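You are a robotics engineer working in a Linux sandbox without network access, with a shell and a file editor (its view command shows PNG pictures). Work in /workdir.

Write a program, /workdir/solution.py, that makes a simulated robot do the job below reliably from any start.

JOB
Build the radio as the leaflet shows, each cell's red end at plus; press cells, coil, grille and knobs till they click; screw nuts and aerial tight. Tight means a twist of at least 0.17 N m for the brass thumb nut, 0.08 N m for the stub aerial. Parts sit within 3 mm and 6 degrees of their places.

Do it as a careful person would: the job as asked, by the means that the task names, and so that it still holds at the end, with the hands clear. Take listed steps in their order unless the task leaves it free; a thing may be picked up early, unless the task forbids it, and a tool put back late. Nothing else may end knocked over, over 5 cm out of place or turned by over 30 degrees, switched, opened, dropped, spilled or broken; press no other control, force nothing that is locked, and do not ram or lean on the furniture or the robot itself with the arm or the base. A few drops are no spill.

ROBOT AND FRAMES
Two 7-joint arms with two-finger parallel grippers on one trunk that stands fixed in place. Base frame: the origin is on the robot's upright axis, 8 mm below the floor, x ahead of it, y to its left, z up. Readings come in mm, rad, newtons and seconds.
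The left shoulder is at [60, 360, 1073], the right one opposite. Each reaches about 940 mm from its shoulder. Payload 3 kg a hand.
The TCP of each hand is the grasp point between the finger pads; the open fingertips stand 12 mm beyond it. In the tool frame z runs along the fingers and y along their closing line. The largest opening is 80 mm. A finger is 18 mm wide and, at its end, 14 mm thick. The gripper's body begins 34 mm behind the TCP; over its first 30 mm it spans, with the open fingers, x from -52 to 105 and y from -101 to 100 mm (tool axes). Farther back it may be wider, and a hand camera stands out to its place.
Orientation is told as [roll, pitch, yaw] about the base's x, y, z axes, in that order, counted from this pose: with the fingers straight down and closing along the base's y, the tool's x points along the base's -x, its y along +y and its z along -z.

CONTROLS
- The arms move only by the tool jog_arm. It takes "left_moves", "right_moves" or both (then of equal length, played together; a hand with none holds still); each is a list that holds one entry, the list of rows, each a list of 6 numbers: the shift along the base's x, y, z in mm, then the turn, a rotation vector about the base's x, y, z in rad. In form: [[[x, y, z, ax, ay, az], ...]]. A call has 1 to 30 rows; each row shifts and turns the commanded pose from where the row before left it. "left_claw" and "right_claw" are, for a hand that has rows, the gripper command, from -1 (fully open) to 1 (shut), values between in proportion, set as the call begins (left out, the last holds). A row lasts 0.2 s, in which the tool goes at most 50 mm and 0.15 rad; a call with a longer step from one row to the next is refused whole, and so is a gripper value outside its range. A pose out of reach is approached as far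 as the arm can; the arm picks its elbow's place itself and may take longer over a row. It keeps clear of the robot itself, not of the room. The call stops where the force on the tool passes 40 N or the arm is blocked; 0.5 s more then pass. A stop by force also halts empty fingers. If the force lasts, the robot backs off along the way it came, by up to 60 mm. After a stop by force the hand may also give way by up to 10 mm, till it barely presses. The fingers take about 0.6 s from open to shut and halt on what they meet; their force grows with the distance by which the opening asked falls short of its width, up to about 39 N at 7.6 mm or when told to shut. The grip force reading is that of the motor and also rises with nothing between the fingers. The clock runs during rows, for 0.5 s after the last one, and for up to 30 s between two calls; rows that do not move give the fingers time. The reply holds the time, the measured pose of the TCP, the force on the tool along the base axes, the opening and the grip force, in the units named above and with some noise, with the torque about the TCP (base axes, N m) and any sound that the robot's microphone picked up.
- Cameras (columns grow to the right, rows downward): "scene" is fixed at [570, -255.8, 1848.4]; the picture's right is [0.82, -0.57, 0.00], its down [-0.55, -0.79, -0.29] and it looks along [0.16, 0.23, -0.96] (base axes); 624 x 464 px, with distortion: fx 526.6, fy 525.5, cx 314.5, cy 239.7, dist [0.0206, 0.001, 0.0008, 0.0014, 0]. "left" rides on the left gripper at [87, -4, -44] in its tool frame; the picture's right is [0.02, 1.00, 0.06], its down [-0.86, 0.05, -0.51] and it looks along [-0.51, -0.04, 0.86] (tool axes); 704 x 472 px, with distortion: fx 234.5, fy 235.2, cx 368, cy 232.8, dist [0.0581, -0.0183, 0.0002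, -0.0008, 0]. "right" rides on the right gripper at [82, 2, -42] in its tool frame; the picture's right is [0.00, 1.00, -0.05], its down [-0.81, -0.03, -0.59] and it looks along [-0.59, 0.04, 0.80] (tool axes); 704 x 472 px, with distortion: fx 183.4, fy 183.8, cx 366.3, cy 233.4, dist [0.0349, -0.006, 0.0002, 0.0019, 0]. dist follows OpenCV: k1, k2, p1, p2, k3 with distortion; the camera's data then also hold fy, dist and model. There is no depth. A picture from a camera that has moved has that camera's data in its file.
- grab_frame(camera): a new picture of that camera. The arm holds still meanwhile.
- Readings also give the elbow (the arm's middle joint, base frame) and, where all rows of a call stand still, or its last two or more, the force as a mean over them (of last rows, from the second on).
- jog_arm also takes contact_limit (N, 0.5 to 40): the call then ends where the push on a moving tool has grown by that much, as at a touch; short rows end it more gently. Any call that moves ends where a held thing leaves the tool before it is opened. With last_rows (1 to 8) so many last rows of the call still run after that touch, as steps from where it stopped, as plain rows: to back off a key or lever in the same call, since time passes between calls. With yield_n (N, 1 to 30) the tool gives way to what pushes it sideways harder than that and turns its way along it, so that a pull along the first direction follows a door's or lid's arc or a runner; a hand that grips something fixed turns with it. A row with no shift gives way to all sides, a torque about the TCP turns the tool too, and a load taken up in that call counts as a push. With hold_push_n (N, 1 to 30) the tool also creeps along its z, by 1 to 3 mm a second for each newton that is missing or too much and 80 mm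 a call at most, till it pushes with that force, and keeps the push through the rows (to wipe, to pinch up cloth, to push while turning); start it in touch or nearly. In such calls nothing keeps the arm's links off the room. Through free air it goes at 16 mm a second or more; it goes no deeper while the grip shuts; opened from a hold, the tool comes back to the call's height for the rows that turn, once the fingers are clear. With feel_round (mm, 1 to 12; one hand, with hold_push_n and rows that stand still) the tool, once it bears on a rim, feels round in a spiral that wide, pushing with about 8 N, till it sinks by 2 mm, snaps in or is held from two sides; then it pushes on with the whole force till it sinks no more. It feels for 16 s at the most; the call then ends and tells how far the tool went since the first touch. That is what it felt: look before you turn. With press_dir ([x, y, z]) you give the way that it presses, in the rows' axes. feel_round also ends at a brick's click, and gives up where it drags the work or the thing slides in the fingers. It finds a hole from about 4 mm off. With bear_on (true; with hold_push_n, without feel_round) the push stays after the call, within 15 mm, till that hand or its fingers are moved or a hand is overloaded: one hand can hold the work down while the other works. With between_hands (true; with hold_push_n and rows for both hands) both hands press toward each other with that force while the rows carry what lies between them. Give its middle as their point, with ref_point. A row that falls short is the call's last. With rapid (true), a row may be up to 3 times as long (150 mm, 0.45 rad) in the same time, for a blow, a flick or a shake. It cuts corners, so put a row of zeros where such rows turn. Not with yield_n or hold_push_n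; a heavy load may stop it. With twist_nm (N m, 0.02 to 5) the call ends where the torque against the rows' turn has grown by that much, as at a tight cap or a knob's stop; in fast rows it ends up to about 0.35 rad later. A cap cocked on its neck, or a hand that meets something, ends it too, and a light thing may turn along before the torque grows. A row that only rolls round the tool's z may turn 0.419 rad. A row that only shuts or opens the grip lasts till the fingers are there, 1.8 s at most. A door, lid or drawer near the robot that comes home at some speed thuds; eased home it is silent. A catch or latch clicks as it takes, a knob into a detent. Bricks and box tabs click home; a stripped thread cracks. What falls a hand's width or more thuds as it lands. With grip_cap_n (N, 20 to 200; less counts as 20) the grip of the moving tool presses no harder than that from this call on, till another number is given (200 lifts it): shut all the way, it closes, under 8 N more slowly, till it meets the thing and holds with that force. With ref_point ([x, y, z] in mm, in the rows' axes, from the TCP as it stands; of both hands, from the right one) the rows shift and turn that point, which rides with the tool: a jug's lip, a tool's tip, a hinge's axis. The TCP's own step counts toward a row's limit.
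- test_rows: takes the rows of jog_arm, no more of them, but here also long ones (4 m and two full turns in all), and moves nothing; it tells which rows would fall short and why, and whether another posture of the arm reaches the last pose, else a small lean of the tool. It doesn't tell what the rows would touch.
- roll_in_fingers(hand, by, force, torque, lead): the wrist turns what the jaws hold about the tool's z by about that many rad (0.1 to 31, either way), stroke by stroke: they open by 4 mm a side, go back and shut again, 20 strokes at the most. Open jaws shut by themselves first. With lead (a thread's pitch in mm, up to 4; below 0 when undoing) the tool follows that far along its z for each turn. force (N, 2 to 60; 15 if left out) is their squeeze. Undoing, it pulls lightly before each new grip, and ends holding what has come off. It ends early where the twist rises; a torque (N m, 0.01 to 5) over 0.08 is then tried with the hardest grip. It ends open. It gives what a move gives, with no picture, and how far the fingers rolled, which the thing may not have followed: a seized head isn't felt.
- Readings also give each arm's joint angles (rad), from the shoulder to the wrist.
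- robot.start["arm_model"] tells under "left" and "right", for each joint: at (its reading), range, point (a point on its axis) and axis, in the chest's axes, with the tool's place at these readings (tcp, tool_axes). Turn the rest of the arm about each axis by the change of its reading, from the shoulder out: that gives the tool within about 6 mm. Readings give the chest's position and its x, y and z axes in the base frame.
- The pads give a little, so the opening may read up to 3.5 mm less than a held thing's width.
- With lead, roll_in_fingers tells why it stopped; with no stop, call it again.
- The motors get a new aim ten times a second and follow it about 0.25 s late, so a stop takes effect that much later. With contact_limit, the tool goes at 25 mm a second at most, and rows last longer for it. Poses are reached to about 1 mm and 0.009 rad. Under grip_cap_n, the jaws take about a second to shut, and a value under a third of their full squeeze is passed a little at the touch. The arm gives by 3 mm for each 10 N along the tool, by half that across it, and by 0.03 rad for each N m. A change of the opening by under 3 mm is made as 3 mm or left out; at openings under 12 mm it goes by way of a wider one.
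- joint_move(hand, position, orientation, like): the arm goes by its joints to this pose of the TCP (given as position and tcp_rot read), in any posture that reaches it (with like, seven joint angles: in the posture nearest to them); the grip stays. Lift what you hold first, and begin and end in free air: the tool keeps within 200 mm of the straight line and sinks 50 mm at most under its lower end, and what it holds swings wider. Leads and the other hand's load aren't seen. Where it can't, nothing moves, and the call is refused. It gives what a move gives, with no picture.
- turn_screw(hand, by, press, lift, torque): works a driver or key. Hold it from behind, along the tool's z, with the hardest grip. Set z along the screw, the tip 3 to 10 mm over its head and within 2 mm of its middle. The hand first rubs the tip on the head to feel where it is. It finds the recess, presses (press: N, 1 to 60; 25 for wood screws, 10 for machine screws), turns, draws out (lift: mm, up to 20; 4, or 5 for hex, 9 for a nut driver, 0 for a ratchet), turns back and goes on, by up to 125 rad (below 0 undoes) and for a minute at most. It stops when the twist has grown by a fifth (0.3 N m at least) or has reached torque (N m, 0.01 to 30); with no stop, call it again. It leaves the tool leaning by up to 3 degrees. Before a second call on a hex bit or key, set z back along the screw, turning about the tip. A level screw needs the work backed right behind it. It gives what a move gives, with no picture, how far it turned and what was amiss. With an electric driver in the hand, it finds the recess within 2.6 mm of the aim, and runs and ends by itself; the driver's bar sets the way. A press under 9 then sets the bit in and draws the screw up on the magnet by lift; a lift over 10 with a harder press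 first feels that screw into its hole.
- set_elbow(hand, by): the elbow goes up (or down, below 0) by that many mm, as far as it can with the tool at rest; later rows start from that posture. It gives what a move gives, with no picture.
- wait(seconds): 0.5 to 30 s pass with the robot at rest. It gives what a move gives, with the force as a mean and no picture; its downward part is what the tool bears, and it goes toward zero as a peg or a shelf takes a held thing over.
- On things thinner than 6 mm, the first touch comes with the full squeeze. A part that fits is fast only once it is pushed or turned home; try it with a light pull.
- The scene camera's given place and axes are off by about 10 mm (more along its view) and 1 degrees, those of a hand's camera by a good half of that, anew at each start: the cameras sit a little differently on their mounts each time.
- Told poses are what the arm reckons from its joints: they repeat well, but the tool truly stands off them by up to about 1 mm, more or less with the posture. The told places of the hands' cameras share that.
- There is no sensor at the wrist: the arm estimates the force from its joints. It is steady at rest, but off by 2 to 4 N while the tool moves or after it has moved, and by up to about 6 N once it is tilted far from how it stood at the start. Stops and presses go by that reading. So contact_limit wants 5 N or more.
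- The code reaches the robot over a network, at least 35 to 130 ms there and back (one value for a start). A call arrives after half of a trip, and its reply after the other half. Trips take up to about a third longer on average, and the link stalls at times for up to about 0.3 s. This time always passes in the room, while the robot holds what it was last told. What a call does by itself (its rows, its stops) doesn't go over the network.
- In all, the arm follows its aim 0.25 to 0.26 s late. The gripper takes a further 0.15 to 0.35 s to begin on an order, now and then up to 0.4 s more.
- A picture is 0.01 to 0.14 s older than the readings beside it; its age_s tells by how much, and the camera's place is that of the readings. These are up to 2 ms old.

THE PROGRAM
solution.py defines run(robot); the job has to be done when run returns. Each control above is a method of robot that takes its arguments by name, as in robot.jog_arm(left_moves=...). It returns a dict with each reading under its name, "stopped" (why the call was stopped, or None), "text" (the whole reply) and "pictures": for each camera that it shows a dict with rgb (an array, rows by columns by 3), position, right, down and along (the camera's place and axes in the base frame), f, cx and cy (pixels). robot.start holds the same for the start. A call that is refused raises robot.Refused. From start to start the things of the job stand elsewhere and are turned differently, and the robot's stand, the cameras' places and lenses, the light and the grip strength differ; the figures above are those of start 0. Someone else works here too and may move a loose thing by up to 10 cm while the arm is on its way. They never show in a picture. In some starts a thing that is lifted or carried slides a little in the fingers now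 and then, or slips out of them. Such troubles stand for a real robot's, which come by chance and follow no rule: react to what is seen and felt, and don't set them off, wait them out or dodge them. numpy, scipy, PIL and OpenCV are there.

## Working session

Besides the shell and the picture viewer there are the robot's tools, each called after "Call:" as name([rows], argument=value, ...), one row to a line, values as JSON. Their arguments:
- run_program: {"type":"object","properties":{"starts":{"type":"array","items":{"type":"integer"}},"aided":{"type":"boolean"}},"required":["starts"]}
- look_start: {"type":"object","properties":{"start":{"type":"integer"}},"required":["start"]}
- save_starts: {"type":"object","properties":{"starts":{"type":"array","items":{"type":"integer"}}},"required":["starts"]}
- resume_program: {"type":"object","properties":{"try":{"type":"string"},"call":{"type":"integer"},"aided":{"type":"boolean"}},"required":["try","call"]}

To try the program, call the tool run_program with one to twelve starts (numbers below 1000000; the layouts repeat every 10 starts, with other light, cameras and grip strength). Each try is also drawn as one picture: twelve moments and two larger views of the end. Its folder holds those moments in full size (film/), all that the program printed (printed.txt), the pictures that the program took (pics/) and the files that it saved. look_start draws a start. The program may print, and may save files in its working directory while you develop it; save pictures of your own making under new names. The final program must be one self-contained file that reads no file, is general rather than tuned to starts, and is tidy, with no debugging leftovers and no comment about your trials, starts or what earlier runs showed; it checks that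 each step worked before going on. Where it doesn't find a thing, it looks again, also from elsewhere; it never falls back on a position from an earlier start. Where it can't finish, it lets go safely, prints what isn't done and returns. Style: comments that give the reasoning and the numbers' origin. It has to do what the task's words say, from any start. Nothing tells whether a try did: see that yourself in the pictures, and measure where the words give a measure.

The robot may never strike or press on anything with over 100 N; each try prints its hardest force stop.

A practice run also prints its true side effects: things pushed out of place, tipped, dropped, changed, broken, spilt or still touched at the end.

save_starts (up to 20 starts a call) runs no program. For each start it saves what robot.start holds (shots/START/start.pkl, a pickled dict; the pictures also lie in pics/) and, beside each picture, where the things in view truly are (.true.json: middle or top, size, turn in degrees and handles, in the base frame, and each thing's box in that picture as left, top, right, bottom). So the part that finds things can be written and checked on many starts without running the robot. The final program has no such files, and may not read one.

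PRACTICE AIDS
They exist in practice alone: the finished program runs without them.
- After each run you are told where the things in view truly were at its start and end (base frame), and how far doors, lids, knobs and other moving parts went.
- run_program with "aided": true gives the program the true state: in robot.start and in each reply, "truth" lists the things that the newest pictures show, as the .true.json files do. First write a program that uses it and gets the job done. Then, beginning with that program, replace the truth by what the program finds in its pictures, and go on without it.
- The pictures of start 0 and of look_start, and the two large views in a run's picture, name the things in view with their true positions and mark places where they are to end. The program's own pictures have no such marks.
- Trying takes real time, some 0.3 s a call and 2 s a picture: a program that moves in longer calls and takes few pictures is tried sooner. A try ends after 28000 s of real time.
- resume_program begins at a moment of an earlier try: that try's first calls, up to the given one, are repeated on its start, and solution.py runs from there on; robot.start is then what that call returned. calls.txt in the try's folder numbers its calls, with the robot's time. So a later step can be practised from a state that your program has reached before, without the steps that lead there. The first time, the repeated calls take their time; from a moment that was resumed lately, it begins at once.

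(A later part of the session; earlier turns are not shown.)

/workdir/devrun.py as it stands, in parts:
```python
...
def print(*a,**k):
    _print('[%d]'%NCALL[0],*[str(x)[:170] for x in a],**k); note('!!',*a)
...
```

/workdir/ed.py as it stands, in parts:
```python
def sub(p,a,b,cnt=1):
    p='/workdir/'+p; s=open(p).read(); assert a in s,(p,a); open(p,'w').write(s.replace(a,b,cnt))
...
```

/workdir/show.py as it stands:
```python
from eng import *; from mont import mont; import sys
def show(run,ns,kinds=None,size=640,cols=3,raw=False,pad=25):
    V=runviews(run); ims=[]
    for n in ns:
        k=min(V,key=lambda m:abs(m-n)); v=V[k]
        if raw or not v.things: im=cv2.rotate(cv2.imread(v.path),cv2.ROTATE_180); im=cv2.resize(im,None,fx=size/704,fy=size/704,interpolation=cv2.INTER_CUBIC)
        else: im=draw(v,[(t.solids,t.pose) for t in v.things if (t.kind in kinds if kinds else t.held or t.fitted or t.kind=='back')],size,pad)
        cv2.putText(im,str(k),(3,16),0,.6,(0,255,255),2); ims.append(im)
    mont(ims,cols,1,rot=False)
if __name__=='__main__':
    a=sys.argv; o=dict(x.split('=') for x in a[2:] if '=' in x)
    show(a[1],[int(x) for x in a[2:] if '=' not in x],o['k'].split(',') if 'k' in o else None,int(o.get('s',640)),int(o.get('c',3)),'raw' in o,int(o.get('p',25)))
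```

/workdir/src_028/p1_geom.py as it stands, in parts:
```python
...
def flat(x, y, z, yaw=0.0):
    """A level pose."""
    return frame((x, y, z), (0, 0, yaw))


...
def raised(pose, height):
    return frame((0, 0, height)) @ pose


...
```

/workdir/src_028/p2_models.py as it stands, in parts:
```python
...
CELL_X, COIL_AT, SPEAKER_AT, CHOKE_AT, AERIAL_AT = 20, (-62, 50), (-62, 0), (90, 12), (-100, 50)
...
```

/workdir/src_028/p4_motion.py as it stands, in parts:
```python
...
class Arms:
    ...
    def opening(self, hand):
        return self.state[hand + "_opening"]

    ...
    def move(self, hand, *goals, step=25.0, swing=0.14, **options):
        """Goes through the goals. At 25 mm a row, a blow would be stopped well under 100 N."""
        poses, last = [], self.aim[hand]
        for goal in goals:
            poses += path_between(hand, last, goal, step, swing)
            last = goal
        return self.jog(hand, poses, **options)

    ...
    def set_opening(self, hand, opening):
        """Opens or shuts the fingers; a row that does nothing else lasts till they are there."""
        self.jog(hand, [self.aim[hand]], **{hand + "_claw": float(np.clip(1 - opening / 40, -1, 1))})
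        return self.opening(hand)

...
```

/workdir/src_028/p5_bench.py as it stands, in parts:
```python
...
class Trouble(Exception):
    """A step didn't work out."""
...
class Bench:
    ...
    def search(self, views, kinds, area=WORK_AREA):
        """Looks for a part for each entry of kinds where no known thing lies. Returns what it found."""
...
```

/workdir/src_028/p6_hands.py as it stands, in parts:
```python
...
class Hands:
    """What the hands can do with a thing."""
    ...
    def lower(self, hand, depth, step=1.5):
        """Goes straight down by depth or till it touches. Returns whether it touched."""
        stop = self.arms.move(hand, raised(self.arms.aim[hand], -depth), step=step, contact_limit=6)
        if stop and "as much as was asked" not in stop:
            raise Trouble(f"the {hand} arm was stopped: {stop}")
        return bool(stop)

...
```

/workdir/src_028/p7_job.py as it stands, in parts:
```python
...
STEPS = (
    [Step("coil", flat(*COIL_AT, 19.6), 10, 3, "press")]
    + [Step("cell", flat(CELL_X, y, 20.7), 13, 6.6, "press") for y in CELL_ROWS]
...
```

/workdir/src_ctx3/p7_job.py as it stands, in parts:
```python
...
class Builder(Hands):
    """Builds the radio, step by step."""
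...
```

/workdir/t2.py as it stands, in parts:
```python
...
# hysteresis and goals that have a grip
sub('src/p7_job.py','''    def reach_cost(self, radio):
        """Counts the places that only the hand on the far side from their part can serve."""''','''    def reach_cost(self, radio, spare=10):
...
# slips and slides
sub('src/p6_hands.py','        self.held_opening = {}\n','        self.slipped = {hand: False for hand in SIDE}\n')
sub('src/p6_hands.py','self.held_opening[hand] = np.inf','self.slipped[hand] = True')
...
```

```bash
cd /workdir; f(){ sed -E 's/j\[[^]]*\] //; s/rpy \[[^]]*\] //; s/, -?0.0, -?0.0, -?0.0\]/]/' | cut -c1-$1; }; echo 1216; grep -E "^(7[0-9]|8[01]|10[5-9]|11[0-9]) " runs/028_start1216/log.txt | grep -v grab | f 190; echo 1202; grep -B7 -A3 "passed its limit" runs/028_start1202/log.txt | f 190; echo 1201;  grep -m1 -B9 "passed its limit" runs/028_start1201/log.txt | f 190
```

```text
1216
70 jog_ left 1r [0.0, 0.0, 0.0] {'left_claw': 0.48} -> 126.3 [692.4, 65.2, 767.7] F [-0.3, -2.0, -1.8] op 20.6 g 0.1 
71 jog_ left 3r [0.26, -0.18, 18.43, 0.01, 0.0, 0.0]  -> 127.5 [692.4, 65.0, 781.6] F [-0.4, -3.0, -3.4] op 20.6 g 0.1 
72 jog_ left 1r [0.0, 0.0, 0.0] {'left_claw': 1.0} -> 128.6 [692.2, 65.2, 781.4] F [-0.6, -3.0, -3.3] op 0.0 g 25.5 
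73 jog_ left 14r [0.0, 0.0, -20.0] {'contact_limit': 6} -> 130.2 [692.9, 65.4, 779.9] F [-0.9, -2.3, -2.1] op 0.0 g 25.9 stopped in row 5 (left hand): the force on the tool changed by as muc
74 jog_ left 8r [0.0, 0.0, 0.0] {'hold_push_n': 12} -> 132.3 [693.6, 65.0, 779.9] F [-5.5, 0.7, 11.9] op 0.0 g 25.6 
75 jog_ left 8r [0.0, 0.0, 0.0] {'hold_push_n': 18} -> 134.4 [694.0, 65.1, 780.0] F [-8.0, 2.4, 17.5] op 0.0 g 25.3 
76 jog_ left 8r [0.0, 0.0, 0.0] {'hold_push_n': 24} -> 136.6 [694.7, 65.0, 779.7] F [-10.2, 5.2, 24.7] op 0.0 g 26.1 
77 jog_ left 8r [0.0, 0.0, 0.0] {'hold_push_n': 30} -> 138.7 [694.7, 65.0, 779.7] F [-13.0, 6.8, 30.4] op 0.0 g 25.7 
78 jog_ left 3r [0.0, 0.0, 0.0] {'hold_push_n': 30} -> 139.9 [694.8, 65.0, 779.7] F [-12.1, 6.2, 28.6] op 0.0 g 25.6 
79 jog_ left 3r [0.0, 0.0, -3.0]  -> 140.9 [695.9, 65.3, 779.8] F [-2.5, -1.9, 2.7] op 1.2 g 0.0 stops so far: 1, the hardest at 40 N | stopped in row 3 (left hand): the force on the tool pa
80 jog_ left 3r [0.0, 0.0, 0.0] {'hold_push_n': 30} -> 142.1 [697.2, 64.9, 779.2] F [-8.5, 3.5, 27.8] op 1.0 g 3.3 stops so far: 1, the hardest at 40 N
81 jog_ left 3r [0.0, 0.0, -3.0]  -> 143.2 [697.5, 65.0, 779.2] F [-11.4, 4.7, 33.4] op 1.3 g 4.1 stops so far: 1, the hardest at 40 N
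105 jog_ left 1r [0.0, 0.0, 0.0]  -> 190.8 [691.3, 64.2, 859.1] F [-0.1, -2.4, -0.5] op 45.1 g 0.1 stops so far: 1, the hardest at 40 N
107 jog_ left 3r [0.66, 0.53, -70.55, 0.05, 0.01, 0.07]  -> 192.0 [691.7, 64.9, 789.3] F [0.1, -0.3, -0.6] op 45.1 g 0.0 stops so far: 1, the hardest at 40 N
108 jog_ left 1r [0.0, 0.0, 0.0]  -> 192.7 [691.6, 64.9, 787.9] F [-0.1, -0.2, -0.9] op 45.1 g 0.1 stops so far: 1, the hardest at 40 N
110 jog_ left 1r [0.0, 0.0, 0.0] {'left_claw': 0.32} -> 193.9 [691.6, 64.9, 787.9] F [-0.1, -0.2, -1.0] op 27.1 g 0.0 stops so far: 1, the hardest at 40 N
111 jog_ left 1r [1.72, 0.84, 0.0, -0.01, -0.0, -0.01]  -> 194.7 [693.6, 65.7, 788.2] F [-1.3, -0.7, -0.7] op 27.1 g 0.1 stops so far: 1, the hardest at 40 N
112 jog_ left 6r [0.0, 0.0, -20.37] {'contact_limit': 7} -> 196.4 [694.0, 65.5, 768.5] F [-2.9, -1.6, -0.4] op 27.1 g 0.1 stops so far: 1, the hardest at 40 N
113 jog_ left 2r [-0.55, 0.19, -0.77]  -> 197.4 [694.2, 65.4, 767.5] F [-2.7, -2.1, 0.0] op 27.1 g 0.0 stops so far: 1, the hardest at 40 N
114 jog_ left 2r [-0.71, 0.27, 0.03]  -> 198.3 [692.7, 66.1, 767.7] F [-2.3, -1.6, -0.9] op 27.1 g 0.0 stops so far: 1, the hardest at 40 N
115 jog_ left 2r [0.49, -0.29, -0.13]  -> 199.3 [692.8, 66.1, 767.6] F [-2.2, -1.6, -1.0] op 27.1 g 0.1 stops so far: 1, the hardest at 40 N
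116 jog_ left 1r [0.0, 0.0, 0.0] {'left_claw': 1.0} -> 200.4 [692.7, 66.1, 767.6] F [-2.3, -1.6, -0.8] op 14.4 g 32.9 stops so far: 1, the hardest at 40 N
117 jog_ left 1r [0.0, 0.0, 24.0]  -> 202.2 [693.4, 66.0, 791.5] F [0.4, -0.9, -2.5] op 14.4 g 33.7 stops so far: 1, the hardest at 40 N
118 jog_ left 10r [-138.85, 181.23, -8.05, -0.03, -0.0, -0.56]  -> 204.7 [554.2, 247.5, 783.5] F [1.5, -4.1, -2.3] op 14.4 g 33.4 stops so far: 1, the hardest at 40 N
119 jog_ left 1r [0.0, -0.0, -16.01]  -> 206.2 [553.9, 246.9, 766.7] F [0.3, -2.6, -2.6] op 14.4 g 32.7 stops so far: 1, the hardest at 40 N
1202
   # [104] radio [-0.2, -0.3, -0.5] 0.79
105 jog_ left 3r [-0.05, -0.35, -12.18]  -> 158.6 [688.7, 60.7, 774.6] F [0.9, 1.4, 0.0] op 14.5 g 38.1 
106 jog_ left 2r [0.57, 0.75, 0.94]  -> 159.6 [689.7, 61.6, 775.9] F [1.5, 0.9, 0.7] op 14.5 g 37.8 
107 jog_ left 8r [0.0, 0.0, -11.0] {'contact_limit': 6} -> 161.8 [689.8, 61.5, 765.8] F [0.4, 1.2, 1.5] op 14.5 g 38.5 
108 jog_ left 6r [0.0, 0.0, 0.0] {'hold_push_n': 6} -> 163.6 [690.2, 61.4, 765.8] F [-1.6, 2.3, 5.7] op 14.5 g 38.2 
   # [108] height coil [0.2, 0.8, 2.5]
   # [108] INSERTED coil calls 9
109 jog_ left 1r [0.0, 0.0, 0.0] {'left_claw': 0.49} -> 165.0 [690.0, 61.6, 765.9] F [0.8, 1.1, -0.7] op 24.6 g 0.6 stops so far: 1, the hardest at 40 N | stopped in row 1 (left hand): the f
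110 jog_ left 3r [0.23, 0.43, 19.25, -0.0, 0.01, -0.0]  -> 166.2 [690.0, 61.8, 784.6] F [-0.4, 0.1, -1.2] op 24.6 g 0.1 stops so far: 1, the hardest at 40 N
111 jog_ left 1r [0.0, 0.0, 0.0] {'left_claw': 1.0} -> 167.4 [690.1, 61.8, 784.6] F [-0.4, 0.2, -1.2] op 0.0 g 29.5 stops so far: 1, the hardest at 40 N
112 jog_ left 14r [0.0, 0.0, -20.0] {'contact_limit': 6} -> 169.8 [690.9, 61.6, 777.3] F [-0.3, 0.0, -0.9] op 0.0 g 29.5 stops so far: 1, the hardest at 40 N | stopped in row 9 (left hand): 
1201
422 jog_ left 1r [0.0, 0.0, 0.0] {'left_claw': 1.0} -> 763.3 [659.4, -0.2, 934.4] F [0.5, 2.2, 0.6] op 24.1 g 34.8 
423 jog_ right 1r [0.0, 0.0, 0.0] {'right_claw': 0.0} -> 764.5 [659.4, -14.8, 930.6] F [2.3, 4.1, -2.5] op 40.0 g 0.1 
424 jog_ right 27r [-60.12, -585.93, 49.85, -1.11, 1.11, -1.57]  -> 770.5 [599.3, -602.0, 979.0] F [0.0, 0.9, -1.7] op 40.0 g 0.0 
425 jog_ left 10r [1.01, 1.43, -3.12, 1.36, 0.0, 0.0]  -> 773.0 [661.3, 1.2, 931.2] F [0.5, 3.3, 1.2] op 24.1 g 34.6 
426 jog_ left 8r [-75.36, 30.0, -168.43]  -> 775.4 [586.0, 30.6, 762.6] F [0.1, 2.7, 0.5] op 24.1 g 35.3 
427 jog_ left 1r [0.0, 0.0, 0.0]  -> 776.1 [585.8, 30.4, 762.7] F [0.1, 2.9, 0.4] op 24.1 g 35.0 
428 grab left   -> 
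   # [428] hold [0.2, -0.2, -0.2] [0.0, 0.0, -0.0] [0.87, 0.87, 0.92]
429 jog_ left 1r [0.16, 0.21, -8.24]  -> 777.0 [586.0, 30.2, 753.9] F [-1.4, 2.3, 0.7] op 24.1 g 34.6 
430 jog_ left 5r [0.0, 0.0, -10.0] {'contact_limit': 6} -> 778.6 [585.9, 30.9, 747.9] F [1.0, 2.3, 1.2] op 24.1 g 35.5 stops so far: 1, the hardest at 40 N | stopped in row 5 (left hand): th
```

```bash
cd /workdir && f(){ sed -E 's/j\[[^]]*\] //; s/rpy \[[^]]*\] //; s/, -?0.0, -?0.0, -?0.0\]/]/' | cut -c1-$1; }; echo 1216; awk '/STEP coil/{n++} n==1' runs/028_start1216/log.txt | grep -E "#|^6[3-9] " | grep -v grab | f 150 | head -22;  grep -E "# \[(10[2-9])\]" runs/028_start1216/log.txt | f 150; echo 1202; grep -E "# \[(9[0-9]|10[0-4])\]" runs/028_start1202/log.txt | f 150; echo 1201; grep -E "# \[(3[6-9][0-9]|4[0-4][0-9])\]" runs/028_start1201/log.txt | grep -v refit | f 130; grep -h "height coil" runs/02[348]*/log.txt | cut -d' ' -f8- | tr '\n' ' '; python3 show.py 028_start1216 63 109 k=coil s=500 c=2 p=45
```

```text
1216
   # [48] STEP coil cpu 12
   # [48] take coil left [554.0, 247.0, 744.0] lean -0.0 -0.0 [0.0, 0.0, 6.5]
   # [52] refit coil [0.0, 0.1, 0.0] 0.8
   # [55] refit coil [0.0, -0.1, 0.1] 0.73
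   # [55] refit coil [0.0, 0.1, 0.1] 0.77
   # [60] took 15.3 14.6
63 jog_ left 1r [0.0, -0.0, -6.17]  -> 118.4 [692.7, 65.5, 787.1] F [0.5, -2.5, -0.8] op 14.6 g 32.7 
64 jog_ left 1r [0.0, 0.0, 0.0]  -> 119.1 [692.8, 65.5, 787.2] F [0.5, -2.4, -0.8] op 14.6 g 33.1 
   # [65] hold [0.1, 0.2, 0.1] [0.001, 0.0, -0.004] [0.67, 0.68, 0.66]
   # [65] radio [-0.1, -0.0, 0.0] 0.81
66 jog_ left 2r [-0.26, -0.2, -11.37]  -> 120.2 [692.8, 65.5, 775.7] F [0.4, -2.3, -1.8] op 14.6 g 33.3 
67 jog_ left 2r [-0.64, -0.16, -0.44]  -> 121.1 [691.9, 65.2, 775.7] F [1.1, -2.6, -2.3] op 14.6 g 32.7 
68 jog_ left 8r [0.0, 0.0, -11.0] {'contact_limit': 6} -> 122.7 [692.4, 65.0, 770.8] F [0.1, -2.0, -3.0] op 14.6 g 32.7 stopped in row 5 (left hand): 
69 jog_ left 6r [0.0, 0.0, 0.0] {'hold_push_n': 6} -> 124.5 [692.5, 65.2, 767.7] F [-1.8, -1.6, 4.9] op 14.6 g 32.5 
   # [69] height coil [-0.3, -0.5, 5.1]
   # [69] INSERTED coil calls 9
   # [81] !! Trying again: the coil doesn't click.
   # [101] radio [0.1, 0.3, 0.4] 0.78
   # [101] REVIEW missing [] new []
   # [106] refit coil [0.5, 0.9, -0.5] 0.61 at [693.3, 66.2, 760.8] tilt 0.04
   # [109] refit coil [0.1, -0.5, 0.1] 0.61 at [693.4, 65.7, 760.9] tilt 0.04
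   # [109] refit coil [-0.1, 0.2, -0.1] 0.62 at [693.3, 65.9, 760.8] tilt 0.03
1202
   # [91] refit coil [-0.2, 0.5, -0.1] 0.79
   # [94] refit coil [-0.1, -0.1, -0.4] 0.75
   # [94] refit coil [0.1, -0.2, -0.3] 0.78
   # [99] took 15.3 14.5
   # [104] hold [-0.0, 0.0, -0.1] [-0.0, -0.0, -0.001] [0.7, 0.68, 0.71]
   # [104] radio [-0.2, -0.3, -0.5] 0.79
1201
   # [363] took 25 23.2
   # [365] !! Trying again: the right arm was stopped: stopped in row 1 (right hand): the held thing left the tool; the commanded 
   # [387] radio [0.1, -1.1, -0.8] 0.93
   # [387] REVIEW missing [] new [('nut', 638, -150)]
   # [399] FIND nut [638.0, -151.0, 733.0] True 0.77 at [637.9, -150.2, 747.3] tilt 3.14
   # [399] STEP nut cpu 30
   # [399] SHIFT nut [638.0, -150.0, 747.0]
   # [399] take nut right [638.0, -150.0, 747.0] lean -0.04 3.1 [0.0, 0.0, 1.0]
   # [410] took 25 23.9
   # [410] TURN OVER nut
   # [414] hold [0.2, 0.1, 0.1] [0.001, -0.0, -0.0] [0.84, 0.84, 0.84]
   # [428] hold [0.2, -0.2, -0.2] [0.0, 0.0, -0.0] [0.87, 0.87, 0.92]
   # [430] !! Trying again: the left arm was stopped: stopped in row 5 (left hand): the force on the tool passed its limit at 40 N
   # [433] hold [0.5, -0.1, -0.5] [0.0, -0.0, -0.0] [0.83, 0.89, 0.91]
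[-0.3, -0.6, 2.1] [0.8, 0.8, 1.6] [0.3, -0.8, 0.7] [-0.3, -0.0, 2.1] [-0.4, 0.6, 1.6] [-0.8, 0.4, 0.6] [0.3, 0.3, 1.6] [-0.2, -0.3, 2.0] [-0.3, -0.5, 1.3] [0.2, 0.2, 1.5] [0.8, 0.3, 7.5] [0.1, 1.0, 2.0] [0.3, -0.8, 1.1] [-0.4, -0.6, 1.0] [0.2, 0.4, 1.6] [0.0, -0.5, 1.2] [-0.2, -0.7, 8.1] [-0.4, -0.2, 7.4] [1.3, -0.9, 1.4] [-0.7, -0.6, 8.0] [0.2, -0.9, 6.4] [0.4, -0.7, -0.1] [-0.0, -0.8, 0.8] [-0.2, -0.5, 1.7] [0.1, -0.7, 1.8] [0.2, 0.8, 2.5] [-0.2, 0.1, 2.5] [-0.5, -0.7, 2.9] [0.8, -0.8, 1.3] [0.4, 0.4, 2.1] [-0.1, 0.8, 1.2] [-0.4, -0.6, 8.1] [-0.6, -0.5, 7.4] [0.1, -0.9, 0.6] [-0.4, -0.5, 1.7] [-0.3, -0.5, 5.1] [-0.4, -0.5, 1.3] [0.5, -0.7, 0.2] 
```

View /workdir/v/a.png

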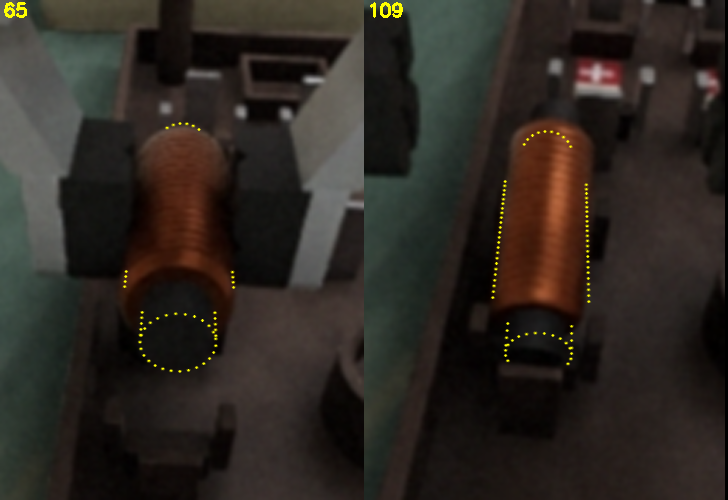

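```bash
cd /workdir && cat > slips.py <<'E'
import glob,re,sys
for d in sorted(sum([glob.glob('runs/%s*'%a) for a in sys.argv[1:]],[])):
    L=open(d+'/log.txt').read().split('\n')
    for i,l in enumerate(L):
        if 'left the tool' in l and not l.startswith('   #'):
            tk=[x for x in L[:i] if '] take ' in x][-1]; to=[x for x in L[:i] if '] took ' in x][-1]
            fd=[x for x in L[i:] if '] FIND ' in x][:1]
            n=int(re.search(r'\[(\d+)',to)[1]); g=[x for x in L if x.startswith('%d '%n)][0]
            print(d[5:],tk[5:].split('] ',1)[1],to.split('] ')[1],'g',re.search(r' g ([\d.]+)',g)[1],'| +%d calls'%(int(l.split()[0])-n),l.split('  ->')[0].split(' ',3)[3][:32],re.search('row \d+',l)[0],'|',fd[0].split('True')[-1] if fd else '')
E
python3 slips.py 022 023 024 028 2>/dev/null| sed 's/\.0\b//g'
```

```text
022_start3 take cell right [705, -210, 744] lean -0 -0 [0, 0, 7] took 17.3 16.6 g 28 | +2 calls 1r [0, 0, 0, 0, 0, 0 row 1 |  0.77 at [686.5, -206.8, 744.2] tilt 0
022_start5 take cell left [661, 195, 734] lean -0 -0 [0, 0, 5.5] took 17.3 16.4 g 38.4 | +2 calls 12r [25.51, -274.43, 24.3, 0,  row 4 |  0.84 at [666.3, 154.8, 733.9] tilt 0.01
023_start3 take cell left [601, 299, 744] lean -0 -0 [0, 0, 5.5] took 17.3 16.6 g 27.4 | +2 calls 30r [75.91, -271.7, 25.14, -0, row 1 |  0.84 at [602, 298.4, 743.9] tilt 0.01
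023_start3 take cell left [602, 298, 744] lean -0 -0 [0, 0, 5.5] took 17.3 16.6 g 27.9 | +2 calls 30r [72.6, -262.72, 25.56, -0, row 20 |  0.82 at [671.1, 224.8, 744.3] tilt 0
023_start5 take cell left [661, 195, 734] lean -0 -0 [0, 0, 5.5] took 17.3 16.4 g 37.5 | +2 calls 12r [34.85, -274.86, 25.43, -0 row 4 |  0.84 at [657.6, 178.4, 734] tilt 0
023_start5 take speaker left [869, 50, 726] lean -0.7 -0.7 [0, 0, 27] took 56 54.9 g 37.2 | +2 calls 9r [-179.57, 101.18, -3.3, 0,  row 4 |  0.76 at [837.4, 75.9, 736.2] tilt 0.94
023_start6 take cell left [671, 270, 744] lean -0.1 -0.1 [-0, 0, 7] took 17.3 16.5 g 39.7 | +2 calls 8r [-25.09, -15.18, 0.56, 0, - row 8 |  0.84 at [649, 256.4, 744.8] tilt 0
023_start6 take nut right [573, -69, 736] lean -0 -0 [0, 0, 15] took 25 24.1 g 40.3 | +1 calls 2r [0, 0, 65.54, -0, -0, row 2 |  0.79 at [564.8, -31.2, 731.6] tilt 0.01
024_start1100 take speaker left [793, 118, 738] lean -0 -0 [0, 0, 28] took 56 54.7 g 27.5 | +2 calls 8r [-142.32, -88.35, 20.69, 0, row 5 |  0.78 at [757.6, 57.5, 748.2] tilt 0.93
024_start1103 take nut right [780, -106, 736] lean -0 -0 [0, 0, 15] took 25 22.6 g 34 | +1 calls 2r [0, 0, 56.08, -0, 0,  row 2 |  0.78 at [815.9, -106.1, 732] tilt 0
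028_start1201 take nut right [673, -138, 733] lean -0 -0 [0, 0, 15] took 25 23.2 g 34.9 | +2 calls 6r [59.29, 54.02, 33.14, -0, 0 row 1 |  0.77 at [637.9, -150.2, 747.3] tilt 3.14
028_start1203 take coil left [675, 344, 743] lean -0 -0 [0, 0, 6.5] took 15.3 14.7 g 33.8 | +1 calls 1r [0, 0, 21.25, 0, 0, 0 row 1 |  0.69 at [674.8, 343.9, 742.9] tilt 0.01
028_start1203 take choke right [729, -127, 736] lean -0 -0 [0, 0, 26] took 28 27.5 g 33.2 | +2 calls 6r [-48.76, 82.12, 25.62, 0, 0 row 6 |  0.83 at [680.3, -48.6, 743.5] tilt 0.3
028_start1204 take red knob left [736, 63, 733] lean -0 -0 [0, 0, 16] took 23.5 21.8 g 36.3 | +3 calls 1r [0, 0, -19.98, -0, -0 row 1 |  0.86 at [749.8, 150.3, 733] tilt 0.01
028_start1204 take nut right [636, -277, 732] lean -0 -0 [0, 0, 15] took 25 24.2 g 36.3 | +2 calls 17r [-12.26, 319.03, 51.71, -0 row 6 |  0.84 at [632.9, -236.2, 733.2] tilt 0.02
028_start1205 take choke right [725, -254, 726] lean -0 -0 [4, 0, 26] took 24 23.7 g 32.2 | +2 calls 10r [-22.76, 105.01, 33.6, -0, row 1 |  0.76 at [725.2, -245.1, 724.8] tilt 0.02
028_start1219 take cell left [549, 342, 746] lean -0 -0 [0, 0, 5.5] took 17.3 16.6 g 27.8 | +2 calls 20r [186.61, -309.72, 23.66, 0 row 4 |  0.76 at [607.8, 316.7, 745.3] tilt 0
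```

```bash
cd /workdir && python3 - <<'E'
from ed import *
sub('src/p7_job.py','flat(*COIL_AT, 19.6), 10, 3, "press")','flat(*COIL_AT, 19.6), 10, 1.5, "press")')
sub('src/p6_hands.py','if stop and "as much as was asked" not in stop:','if stop and "the force on the tool" not in stop:')
E
cat > ex8.py <<'E'


# dev: lets parts go in mid-carry, to practise the recovery
_go=Hands.go; _ins=Builder.insert; DROP={}
def _insert(self,step,thing,hand,seat):
    if 'rng' not in DROP: DROP['rng']=np.random.default_rng(int(self.arms.robot.start['left_position'][0]*10)); DROP['done']=set()
    key=(step.kind,tuple(step.seat[:2,3])); DROP['now']=key not in DROP['done'] and DROP['rng'].random()<CHANCE.get(step.kind,0); DROP['done'].add(key)
    try: return _ins(self,step,thing,hand,seat)
    finally: DROP['now']=False
def _go2(self,hand,*goals,**o):
    if DROP.get('now') and len(goals)>1 and self.held[hand]:
        DROP['now']=False; k=DROP['rng'].integers(1,len(goals)+1); _go(self,hand,*goals[:k],**o)
        print('DROP',self.held[hand].kind,'%d/%d'%(k,len(goals)))
        self.arms.move(hand,*(goals[k:k+3] or [raised(goals[-1],.1)]),**o,**{hand+'_claw':float(max(-1,1-(self.arms.opening(hand)+14)/40))})
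        self.arms.set_opening(hand,0); self.slipped[hand]=True; raise Trouble('slip')
    return _go(self,hand,*goals,**o)
Hands.go=_go2; Builder.insert=_insert
CHANCE={'coil':.3,'cell':.2,'choke':.5,'speaker':.4,'green board':.6,'blue board':.6,'front':.5,'nut':.3,'grille':.6,'red knob':.6,'white knob':.6,'aerial':1}
_p2=print
def print(*a): 'again: slip' in str(a[0]) or _p2(*[str(x)[:100] for x in a])
E
./build.sh devrun.py ex8.py
```

```text
(no output)
```

Call:
run_program(starts=[1200,1202,1206,1207,1208,1209])

```text
start 1200: the program ran to its end; ended at 2068 s after 1107 calls; force stops 0; side effects: none; picture: runs/029_start1200/film.png
truly, at the start (base frame, mm): radio back shell middle [747.0, -40.0, 766.0], turned -104.0 degrees; red choke middle [652.0, -223.0, 751.0], turned 122.0 degrees; round radio speaker middle [793.0, 118.0, 752.0], turned -81.0 degrees; blue radio board middle [784.0, 281.0, 762.0], turned -101.0 degrees; green radio board middle [846.0, 207.0, 762.0], turned -83.0 degrees; radio front shell middle [901.0, -325.0, 759.0], turned -118.0 degrees; copper aerial coil middle [645.0, 253.0, 745.0], turned -68.0 degrees; purple laptop cell middle [600.0, 155.0, 746.0], turned -112.0 degrees; purple laptop cell middle [675.0, 170.0, 746.0], turned -102.0 degrees; brass thumb nut middle [629.0, -187.0, 745.0], turned -92.0 degrees; brass thumb nut middle [594.0, -290.0, 745.0], turned -104.0 degrees; black speaker grille middle [906.0, 108.0, 745.0], turned -114.0 degrees; red radio knob middle [736.0, 136.0, 746.0], turned -97.0 degrees; white radio knob middle [766.0, -273.0, 746.0], turned -51.0 degrees; stub aerial middle [658.0, -371.0, 772.0], turned -116.0 degrees
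truly, at the end (base frame, mm): radio back shell middle [654.0, -34.0, 766.0], turned -91.0 degrees; radio front shell middle [654.0, -34.0, 775.0], turned -91.0 degrees; brass thumb nut middle [704.0, -137.0, 790.0], turned -135.0 degrees; brass thumb nut middle [603.0, 69.0, 790.0], turned -102.0 degrees; black speaker grille middle [655.0, 28.0, 788.0], turned 17.0 degrees; red radio knob middle [618.0, -47.0, 792.0], turned -83.0 degrees; white radio knob middle [617.0, -111.0, 792.0], turned -6.0 degrees; stub aerial middle [732.0, -97.0, 747.0], turned 178.0 degrees; round silver motor middle [630.0, -574.0, 764.0], turned -84.0 degrees; teal block battery middle [730.0, -577.0, 761.0], turned -50.0 degrees; white phone charger middle [717.0, -659.0, 751.0], turned -158.0 degrees; green screwdriver middle [804.0, -491.0, 749.0], turned -9.0 degrees; porcelain lamp holder middle [802.0, 636.0, 752.0], turned -108.0 degrees; tall blue capacitor middle [834.0, -683.0, 758.0], turned -67.0 degrees; porcelain lamp holder middle [831.0, 491.0, 752.0], turned -66.0 degrees; black lamp collar middle [857.0, 580.0, 752.0], turned -96.0 degrees
[133] Trying again: the cell isn't where it was.
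[181] DROP cell 13/13
[312] DROP speaker 2/7
[448] DROP green board 8/15
[740] DROP grille 3/10
[886] DROP white knob 3/8
[967] DROP aerial 14/19
[1002] Trying again: there is no way to move the aerial.
[1023] Trying again: there is no way to move the aerial.
[1044] Trying again: there is no way to move the aerial.
[1064] Trying again: there is no way to move the aerial.
[1085] Trying again: there is no way to move the aerial.
[1106] Trying again: there is no way to move the aerial.
[1106] Given up: no attempt worked.
[1107] Not fitted: aerial

start 1202: the program ran to its end; ended at 2424 s after 1258 calls; force stops 0; side effects: none; picture: runs/029_start1202/film.png
truly, at the start (base frame, mm): radio back shell middle [731.0, -1.0, 765.0], turned -85.0 degrees; red choke middle [693.0, -159.0, 750.0], turned -68.0 degrees; round radio speaker middle [779.0, 185.0, 751.0], turned -90.0 degrees; blue radio board middle [754.0, 301.0, 761.0], turned -78.0 degrees; green radio board middle [847.0, 336.0, 761.0], turned -76.0 degrees; radio front shell middle [839.0, -281.0, 758.0], turned -89.0 degrees; copper aerial coil middle [613.0, 127.0, 744.0], turned -76.0 degrees; purple laptop cell middle [587.0, 253.0, 745.0], turned -105.0 degrees; purple laptop cell middle [699.0, 273.0, 745.0], turned -75.0 degrees; brass thumb nut middle [593.0, -164.0, 744.0], turned -81.0 degrees; brass thumb nut middle [677.0, -230.0, 744.0], turned -106.0 degrees; black speaker grille middle [872.0, 194.0, 744.0], turned -73.0 degrees; red radio knob middle [713.0, -212.0, 745.0], turned -110.0 degrees; white radio knob middle [683.0, 156.0, 745.0], turned -61.0 degrees; stub aerial middle [597.0, -308.0, 771.0], turned -114.0 degrees; teal block battery middle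 [639.0, -471.0, 760.0], turned -58.0 degrees
truly, at the end (base frame, mm): radio back shell middle [640.0, 0.0, 765.0], turned -84.0 degrees; radio front shell middle [641.0, 0.0, 774.0], turned -84.0 degrees; brass thumb nut middle [577.0, 95.0, 789.0], turned -84.0 degrees; brass thumb nut middle [703.0, -96.0, 789.0], turned -126.0 degrees; black speaker grille middle [634.0, 62.0, 786.0], turned -80.0 degrees; red radio knob middle [606.0, -16.0, 791.0], turned -133.0 degrees; white radio knob middle [613.0, -81.0, 791.0], turned -63.0 degrees; stub aerial middle [661.0, 18.0, 831.0], turned -85.0 degrees; round silver motor middle [671.0, -556.0, 763.0], turned -140.0 degrees; teal block battery middle [639.0, -471.0, 760.0], turned -58.0 degrees; white phone charger middle [760.0, -583.0, 750.0], turned -62.0 degrees; green screwdriver middle [806.0, -452.0, 748.0], turned 6.0 degrees; tall blue capacitor middle [833.0, -564.0, 757.0], turned -103.0 degrees; blue marker middle [836.0, -509.0, 746.0], turned 13.0 degrees; white pocket tray middle [801.0, -786.0, 747.0], turned -88.0 degrees; dark red scent bottle middle [946.0, -593.0, 770.0], turned -76.0 degrees
[54] Trying again: the coil isn't where it was.
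[120] DROP coil 1/6
[230] DROP cell 7/13
[404] DROP speaker 3/9
[831] DROP white knob 10/11
[951] DROP aerial 13/18
[1014] Trying again: the aerial isn't to be seen.
[1060] Trying again: the aerial isn't to be seen.
[1106] Trying again: there is no way to move the aerial.
[1165] Trying again: the aerial isn't to be seen.
[1211] Trying again: the aerial isn't to be seen.
[1257] Trying again: the aerial isn't to be seen.
[1257] Given up: no attempt worked.
[1258] Not fitted: aerial

start 1206: the program ran to its end; ended at 988 s after 512 calls; force stops 0; side effects: none; picture: runs/029_start1206/film.png
truly, at the start (base frame, mm): radio back shell middle [659.0, -7.0, 764.0], turned -76.0 degrees; red choke middle [529.0, -186.0, 749.0], turned -61.0 degrees; round radio speaker middle [752.0, 199.0, 750.0], turned -90.0 degrees; blue radio board middle [915.0, 137.0, 760.0], turned -99.0 degrees; green radio board middle [720.0, 322.0, 760.0], turned -79.0 degrees; radio front shell middle [770.0, -268.0, 757.0], turned -73.0 degrees; copper aerial coil middle [554.0, 246.0, 743.0], turned 76.0 degrees; purple laptop cell middle [670.0, 270.0, 744.0], turned 111.0 degrees; purple laptop cell middle [589.0, 180.0, 744.0], turned -97.0 degrees; brass thumb nut middle [573.0, -69.0, 743.0], turned -120.0 degrees; brass thumb nut middle [518.0, -239.0, 743.0], turned -70.0 degrees; black speaker grille middle [836.0, 71.0, 743.0], turned -90.0 degrees; red radio knob middle [526.0, 33.0, 744.0], turned -83.0 degrees; white radio knob middle [638.0, -212.0, 744.0], turned -119.0 degrees; stub aerial middle [644.0, -308.0, 770.0], turned -114.0 degrees; teal block battery middle [615.0, -504.0, 759.0], turned -56.0 degrees
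truly, at the end (base frame, mm): radio back shell middle [659.0, -7.0, 764.0], turned -76.0 degrees; red choke middle [692.0, -92.0, 753.0], turned -76.0 degrees; round radio speaker middle [645.0, 53.0, 762.0], turned -46.0 degrees; blue radio board middle [915.0, 137.0, 760.0], turned -99.0 degrees; green radio board middle [643.0, -92.0, 768.0], turned -76.0 degrees; radio front shell middle [770.0, -268.0, 757.0], turned -73.0 degrees; copper aerial coil middle [693.0, 65.0, 756.0], turned 104.0 degrees; purple laptop cell middle [672.0, -25.0, 756.0], turned -77.0 degrees; purple laptop cell middle [706.0, -17.0, 756.0], turned -77.0 degrees; brass thumb nut middle [573.0, -69.0, 743.0], turned -120.0 degrees; brass thumb nut middle [518.0, -239.0, 743.0], turned -70.0 degrees; black speaker grille middle [836.0, 71.0, 743.0], turned -90.0 degrees; red radio knob middle [526.0, 33.0, 744.0], turned -83.0 degrees; white radio knob middle [638.0, -212.0, 744.0], turned -119.0 degrees; stub aerial middle [644.0, -308.0, 770.0], turned -114.0 degrees; round silver motor middle [542.0, -571.0, 762.0], turned -148.0 degrees
[218] DROP green board 17/18
[279] Trying again: the green board isn't to be seen.
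[326] Trying again: the green board isn't to be seen.
[372] Trying again: the green board isn't to be seen.
[417] Trying again: the green board isn't to be seen.
[464] Trying again: the green board isn't to be seen.
[510] Trying again: the green board isn't to be seen.
[510] Given up: no attempt worked.
[512] Not fitted: green board, blue board, front, nut, nut, grille, red knob, white knob, aerial

start 1207: the program ran to its end; ended at 885 s after 580 calls; force stops 0; side effects: none; picture: runs/029_start1207/film.png
truly, at the start (base frame, mm): radio back shell middle [804.0, -56.0, 761.0], turned -82.0 degrees; red choke middle [656.0, -88.0, 746.0], turned -106.0 degrees; round radio speaker middle [742.0, 112.0, 747.0], turned -69.0 degrees; blue radio board middle [776.0, 261.0, 757.0], turned -68.0 degrees; green radio board middle [904.0, 241.0, 757.0], turned -80.0 degrees; radio front shell middle [874.0, -351.0, 754.0], turned -105.0 degrees; copper aerial coil middle [662.0, -189.0, 740.0], turned 177.0 degrees; purple laptop cell middle [616.0, 131.0, 741.0], turned -93.0 degrees; purple laptop cell middle [653.0, 232.0, 741.0], turned -22.0 degrees; brass thumb nut middle [636.0, -257.0, 740.0], turned -62.0 degrees; brass thumb nut middle [686.0, 125.0, 740.0], turned -105.0 degrees; black speaker grille middle [854.0, 126.0, 740.0], turned -102.0 degrees; red radio knob middle [761.0, -258.0, 741.0], turned -95.0 degrees; white radio knob middle [670.0, 44.0, 741.0], turned -91.0 degrees; stub aerial middle [710.0, -329.0, 767.0], turned -133.0 degrees; teal block battery middle [709.0, -549.0, 756.0], turned -121.0 degrees
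truly, at the end (base frame, mm): radio back shell middle [693.0, -77.0, 761.0], turned -85.0 degrees; red choke middle [700.0, -225.0, 746.0], turned 93.0 degrees; round radio speaker middle [742.0, 112.0, 747.0], turned -69.0 degrees; blue radio board middle [776.0, 261.0, 757.0], turned -68.0 degrees; green radio board middle [904.0, 241.0, 757.0], turned -80.0 degrees; radio front shell middle [874.0, -351.0, 754.0], turned -105.0 degrees; copper aerial coil middle [737.0, -10.0, 752.0], turned -85.0 degrees; purple laptop cell middle [737.0, -93.0, 753.0], turned -85.0 degrees; purple laptop cell middle [703.0, -96.0, 753.0], turned -85.0 degrees; brass thumb nut middle [636.0, -257.0, 740.0], turned -62.0 degrees; brass thumb nut middle [686.0, 125.0, 740.0], turned -105.0 degrees; black speaker grille middle [854.0, 126.0, 740.0], turned -102.0 degrees; red radio knob middle [761.0, -258.0, 741.0], turned -95.0 degrees; white radio knob middle [661.0, 75.0, 741.0], turned -91.0 degrees; stub aerial middle [710.0, -329.0, 767.0], turned -133.0 degrees; round silver motor middle [678.0, -651.0, 759.0], turned -61.0 degrees
[144] DROP coil 6/17
[315] DROP choke 4/4
[385] Trying again: the right arm was stopped: stopped in row 9 (right hand): the held thing left the tool
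[431] Trying again: the fingers met something on the way down to the choke.
[475] Trying again: the fingers met something on the way down to the choke.
[507] Trying again: the fingers met something on the way down to the choke.
[540] Trying again: the fingers met something on the way down to the choke.
[577] Trying again: the right arm was stopped: stopped in row 8 (right hand): the held thing left the tool
[577] Given up: no attempt worked.
[580] Not fitted: choke, speaker, green board, blue board, front, nut, nut, grille, red knob, white knob,

start 1208: the program ran to its end; ended at 2038 s after 1039 calls; force stops 0; side effects: none; picture: runs/029_start1208/film.png
truly, at the start (base frame, mm): radio back shell middle [708.0, 21.0, 755.0], turned -80.0 degrees; red choke middle [643.0, -170.0, 740.0], turned -92.0 degrees; round radio speaker middle [763.0, 207.0, 741.0], turned -92.0 degrees; blue radio board middle [880.0, 256.0, 751.0], turned -93.0 degrees; green radio board middle [816.0, 330.0, 751.0], turned -58.0 degrees; radio front shell middle [799.0, -242.0, 748.0], turned -84.0 degrees; copper aerial coil middle [577.0, -125.0, 734.0], turned -164.0 degrees; purple laptop cell middle [516.0, 265.0, 735.0], turned -85.0 degrees; purple laptop cell middle [641.0, 304.0, 735.0], turned -28.0 degrees; brass thumb nut middle [588.0, 163.0, 734.0], turned -69.0 degrees; brass thumb nut middle [566.0, -167.0, 734.0], turned -93.0 degrees; black speaker grille middle [837.0, 112.0, 734.0], turned -61.0 degrees; red radio knob middle [619.0, -253.0, 735.0], turned -101.0 degrees; white radio knob middle [629.0, 195.0, 735.0], turned -67.0 degrees; stub aerial middle [575.0, -283.0, 761.0], turned -117.0 degrees; porcelain lamp holder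 middle [721.0, 550.0, 741.0], turned -94.0 degrees
truly, at the end (base frame, mm): radio back shell middle [698.0, 14.0, 755.0], turned -79.0 degrees; radio front shell middle [699.0, 14.0, 764.0], turned -79.0 degrees; brass thumb nut middle [769.0, -76.0, 779.0], turned -78.0 degrees; brass thumb nut middle [628.0, 104.0, 779.0], turned -80.0 degrees; black speaker grille middle [687.0, 75.0, 776.0], turned -42.0 degrees; red radio knob middle [666.0, -5.0, 781.0], turned -89.0 degrees; white radio knob middle [679.0, -70.0, 781.0], turned -87.0 degrees; stub aerial middle [729.0, 122.0, 808.0], turned -38.0 degrees; round silver motor middle [585.0, -581.0, 753.0], turned -135.0 degrees; teal block battery middle [646.0, -559.0, 750.0], turned -70.0 degrees; white phone charger middle [697.0, -531.0, 740.0], turned -69.0 degrees; tall blue capacitor middle [805.0, -600.0, 747.0], turned -91.0 degrees; leaflet middle [1034.0, -2.0, 859.0], turned -84.0 degrees; green screwdriver middle [800.0, -446.0, 738.0], turned -6.0 degrees; blue marker middle [837.0, -520.0, 736.0], turned 0.0 degrees; white pocket tray middle [773.0, -799.0, 737.0], turned -87.0 degrees
[78] DROP coil 10/12
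[206] Trying again: the left arm was stopped: stopped in row 5 (left hand): the held thing left the tool; 
[310] DROP speaker 3/7
[382] Trying again: the left arm was stopped: stopped in row 1 (left hand): the held thing left the tool; 
[511] Trying again: the left arm was stopped: stopped in row 10 (left hand): the held thing left the tool;
[592] DROP front 10/12
[802] DROP grille 4/9
[961] DROP aerial 4/16
[1031] Trying again: the left arm was stopped: out of reach.
[1034] Trying again: the left arm was stopped: out of reach.
[1035] Trying again: the left arm was stopped: out of reach.
[1036] Trying again: the left arm was stopped: out of reach.
[1037] Trying again: the left arm was stopped: out of reach.
[1038] Trying again: the left arm was stopped: out of reach.
[1038] Given up: no attempt worked.
[1039] Given up: the left arm was stopped: out of reach.
[1039] Not fitted: aerial

start 1209: the program ran to its end; ended at 1789 s after 897 calls; force stops 0; side effects: none; picture: runs/029_start1209/film.png
truly, at the start (base frame, mm): radio back shell middle [725.0, 78.0, 765.0], turned -102.0 degrees; red choke middle [602.0, -75.0, 750.0], turned -79.0 degrees; round radio speaker middle [781.0, 242.0, 751.0], turned -101.0 degrees; blue radio board middle [929.0, 292.0, 761.0], turned 63.0 degrees; green radio board middle [844.0, 351.0, 761.0], turned 87.0 degrees; radio front shell middle [857.0, -258.0, 758.0], turned -109.0 degrees; copper aerial coil middle [605.0, 84.0, 744.0], turned -84.0 degrees; purple laptop cell middle [549.0, 342.0, 745.0], turned -91.0 degrees; purple laptop cell middle [653.0, 316.0, 745.0], turned -33.0 degrees; brass thumb nut middle [579.0, -147.0, 744.0], turned -91.0 degrees; brass thumb nut middle [666.0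, -210.0, 744.0], turned -85.0 degrees; black speaker grille middle [862.0, 200.0, 744.0], turned -62.0 degrees; red radio knob middle [637.0, -178.0, 745.0], turned -79.0 degrees; white radio knob middle [705.0, 253.0, 745.0], turned -116.0 degrees; stub aerial middle [693.0, -268.0, 771.0], turned -51.0 degrees
truly, at the end (base frame, mm): radio back shell middle [698.0, 60.0, 765.0], turned -101.0 degrees; radio front shell middle [698.0, 61.0, 774.0], turned -101.0 degrees; brass thumb nut middle [666.0, 170.0, 789.0], turned -70.0 degrees; brass thumb nut middle [729.0, -50.0, 789.0], turned -122.0 degrees; black speaker grille middle [710.0, 121.0, 786.0], turned -28.0 degrees; red radio knob middle [661.0, 56.0, 791.0], turned -78.0 degrees; white radio knob middle [648.0, -10.0, 791.0], turned -128.0 degrees; stub aerial middle [766.0, 149.0, 818.0], turned -15.0 degrees; round silver motor middle [642.0, -587.0, 763.0], turned -95.0 degrees; teal block battery middle [687.0, -515.0, 760.0], turned -125.0 degrees; white phone charger middle [740.0, -582.0, 750.0], turned -85.0 degrees; porcelain lamp holder middle [740.0, 640.0, 751.0], turned -45.0 degrees; porcelain lamp holder middle [736.0, 729.0, 751.0], turned -111.0 degrees; black lamp collar middle [807.0, 678.0, 751.0], turned -119.0 degrees; tall blue capacitor middle [883.0, -583.0, 757.0], turned -114.0 degrees; white pocket tray middle [828.0, -754.0, 747.0], turned -86.0 degrees
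[339] DROP front 10/14
[487] DROP nut 4/8
[601] DROP grille 4/7
[692] Trying again: the red knob isn't where it was.
[821] DROP aerial 4/16
[897] The radio is built.
```

```bash
cd /workdir
f(){ sed -E 's/rpy \[[^]]*\] //; s/, -?0.0, -?0.0, -?0.0\]/]/' | cut -c1-$1; }; echo 1208; grep -E "^10(2[4-9]|3[0-4]) " runs/029_start1208/log.txt | grep -v grab | f 330; grep -E "# \[(96[1-9]|9[7-9][0-9]|10..)\]" runs/029_start1208/log.txt | grep -E "FIND|take|SHIFT|seated" | f 130; echo 1207;  grep -E "# \[(3[1-9][0-9]|[45]..)\]" runs/029_start1207/log.txt | grep -E "FIND|take|took|!!|shifted|hold" | f 120
```

```text
1208
1024 jog_ left 8r [0.0, 0.0, 0.0] {'hold_push_n': 9} -> 1900.2 j[0.4, 0.8, -0.1] [732.1, 122.5, 820.2] F [-1.4, 0.3, 9.4] op 10.9 g 40.4 
1025 roll left  {'by': 18.85, 'lead': 1.0, 'force': 22, 'torque': 0.13} -> 1961.5 j[-0.1, 0.9, 0.6] [731.4, 123.0, 817.6] F [0.8, -1.1, -0.1] op 18.8 g 0.0 fingers rolled: 18.5 | strokes: 7
1026 jog_ left 21r [0.0, 0.0, 0.0, 0.0, -0.01, 2.81]  -> 1966.3 j[0.2, 0.8, 0.1] [731.9, 123.2, 817.6] F [1.5, -0.9, -0.5] op 18.8 g 0.0 
1027 jog_ left 1r [0.0, 0.0, 0.0]  -> 1967.1 j[0.2, 0.8, 0.1] [731.8, 123.0, 817.9] F [1.5, -1.2, -0.4] op 18.8 g 0.0 
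1029 jog_ left 1r [0.21, 0.32, 1.25]  -> 1968.0 j[0.2, 0.8, 0.1] [731.9, 123.2, 818.9] F [1.3, -0.7, -1.0] op 18.8 g 0.1 
1030 roll left  {'by': 16.57, 'lead': 1.0, 'force': 27, 'torque': 0.13} -> 2027.6 j[-0.2, 1.0, 0.7] [731.7, 122.8, 821.7] F [1.0, -0.4, 0.5] op 18.5 g 0.1 fingers rolled: 12.409 | strokes: 6
1031 jog_ left 23r [0.0, 0.0, 0.0, -0.0, 0.0, -3.14]  -> 2029.7 j[-0.5, 1.6, 1.5] [731.2, 122.4, 821.5] F [-0.4, -1.7, -0.1] op 18.5 g 0.1 left hand out of reach, approached as far as the arm can: row 3 (row 3: joint 7 at its end (1 is at the shoulder); short by 0.0 mm and 0.122 rad)
1032 jog_ left 2r [0.0, 0.0, 35.38]  -> 2031.4 j[-0.5, 1.5, 1.5] [731.8, 123.5, 856.5] F [1.2, -0.9, -0.6] op 18.5 g 0.2 
1033 jog_ left 1r [0.0, 0.0, 16.0]  -> 2032.3 j[-0.5, 1.5, 1.5] [731.9, 123.3, 872.7] F [0.6, -0.4, 0.7] op 18.5 g 0.0 
1034 jog_ left 17r [-160.86, 92.53, 47.23, -0.21, 0.11, -1.23]  -> 2033.1 j[-0.5, 1.6, 1.6] [730.8, 123.3, 872.9] F [1.4, 0.1, -0.2] op 18.5 g 0.1 left hand out of reach, approached as far as the arm can: row 1 (row 1: joint 7 at its end (1 is at the shoulder); short by 10.0 mm and 0.07 rad)
   # [995] FIND aerial [619.0, -114.0, 727.0] True 0.69 at [619.8, -114.6, 726.5] tilt 0.0
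   # [995] take aerial left [620.0, -115.0, 726.0] lean -0.0 -0.0 [0.0, 0.0, 44.0]
   # [1028] seated aerial [-0.2, -0.5, 1.6] 0.61
1207
   # [313] took 24 23.7
   # [315] !! DROP choke 4/4
   # [351] FIND choke [715.0, -203.0, 733.0] True 0.85 at [725.5, -161.5, 736.0] tilt 0.07
   # [351] take choke right [725.0, -162.0, 736.0] lean 0.0 -0.0 [7.0, -0.2, 22.0]
   # [363] took 24 23.8
   # [368] hold [-0.2, -0.1, -0.1] [0.001, -0.001, 0.002] [0.63, 0.63, 0.64]
   # [372] shifted to [704.0, -240.0, 733.0]
   # [372] take choke right [704.0, -240.0, 733.0] lean -0.0 -0.0 [4.0, 0.0, 26.0]
   # [383] took 24 23.7
   # [385] !! Trying again: the right arm was stopped: stopped in row 9 (right hand): the held thing left the tool
   # [420] FIND choke [713.0, -203.0, 733.0] True 0.7 at [722.0, -167.2, 744.8] tilt 0.47
   # [420] take choke right [722.0, -167.0, 745.0] lean -0.48 -0.1 [-5.9, -0.9, 21.7]
   # [431] !! Trying again: the fingers met something on the way down to the choke.
   # [464] FIND choke [723.0, -169.0, 733.0] True 0.74 at [712.8, -168.1, 743.8] tilt 0.44
   # [464] take choke right [713.0, -168.0, 744.0] lean -0.36 -0.0 [6.0, 0.8, 21.7]
   # [475] !! Trying again: the fingers met something on the way down to the choke.
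   # [496] take choke right [712.0, -169.0, 744.0] lean -0.35 0.0 [6.0, 0.7, 21.7]
   # [507] !! Trying again: the fingers met something on the way down to the choke.
   # [529] take choke right [711.0, -170.0, 744.0] lean -0.35 0.0 [6.0, 0.6, 21.8]
   # [540] !! Trying again: the fingers met something on the way down to the choke.
   # [561] take choke right [711.0, -171.0, 743.0] lean -0.27 0.1 [5.9, 0.6, 21.7]
   # [575] took 24 23.8
   # [577] !! Trying again: the right arm was stopped: stopped in row 8 (right hand): the held thing left the tool
   # [577] !! Given up: no attempt worked.
   # [580] !! Not fitted: choke, speaker, green board, blue board, front, nut, nut, grille, red knob, white knob, 
```

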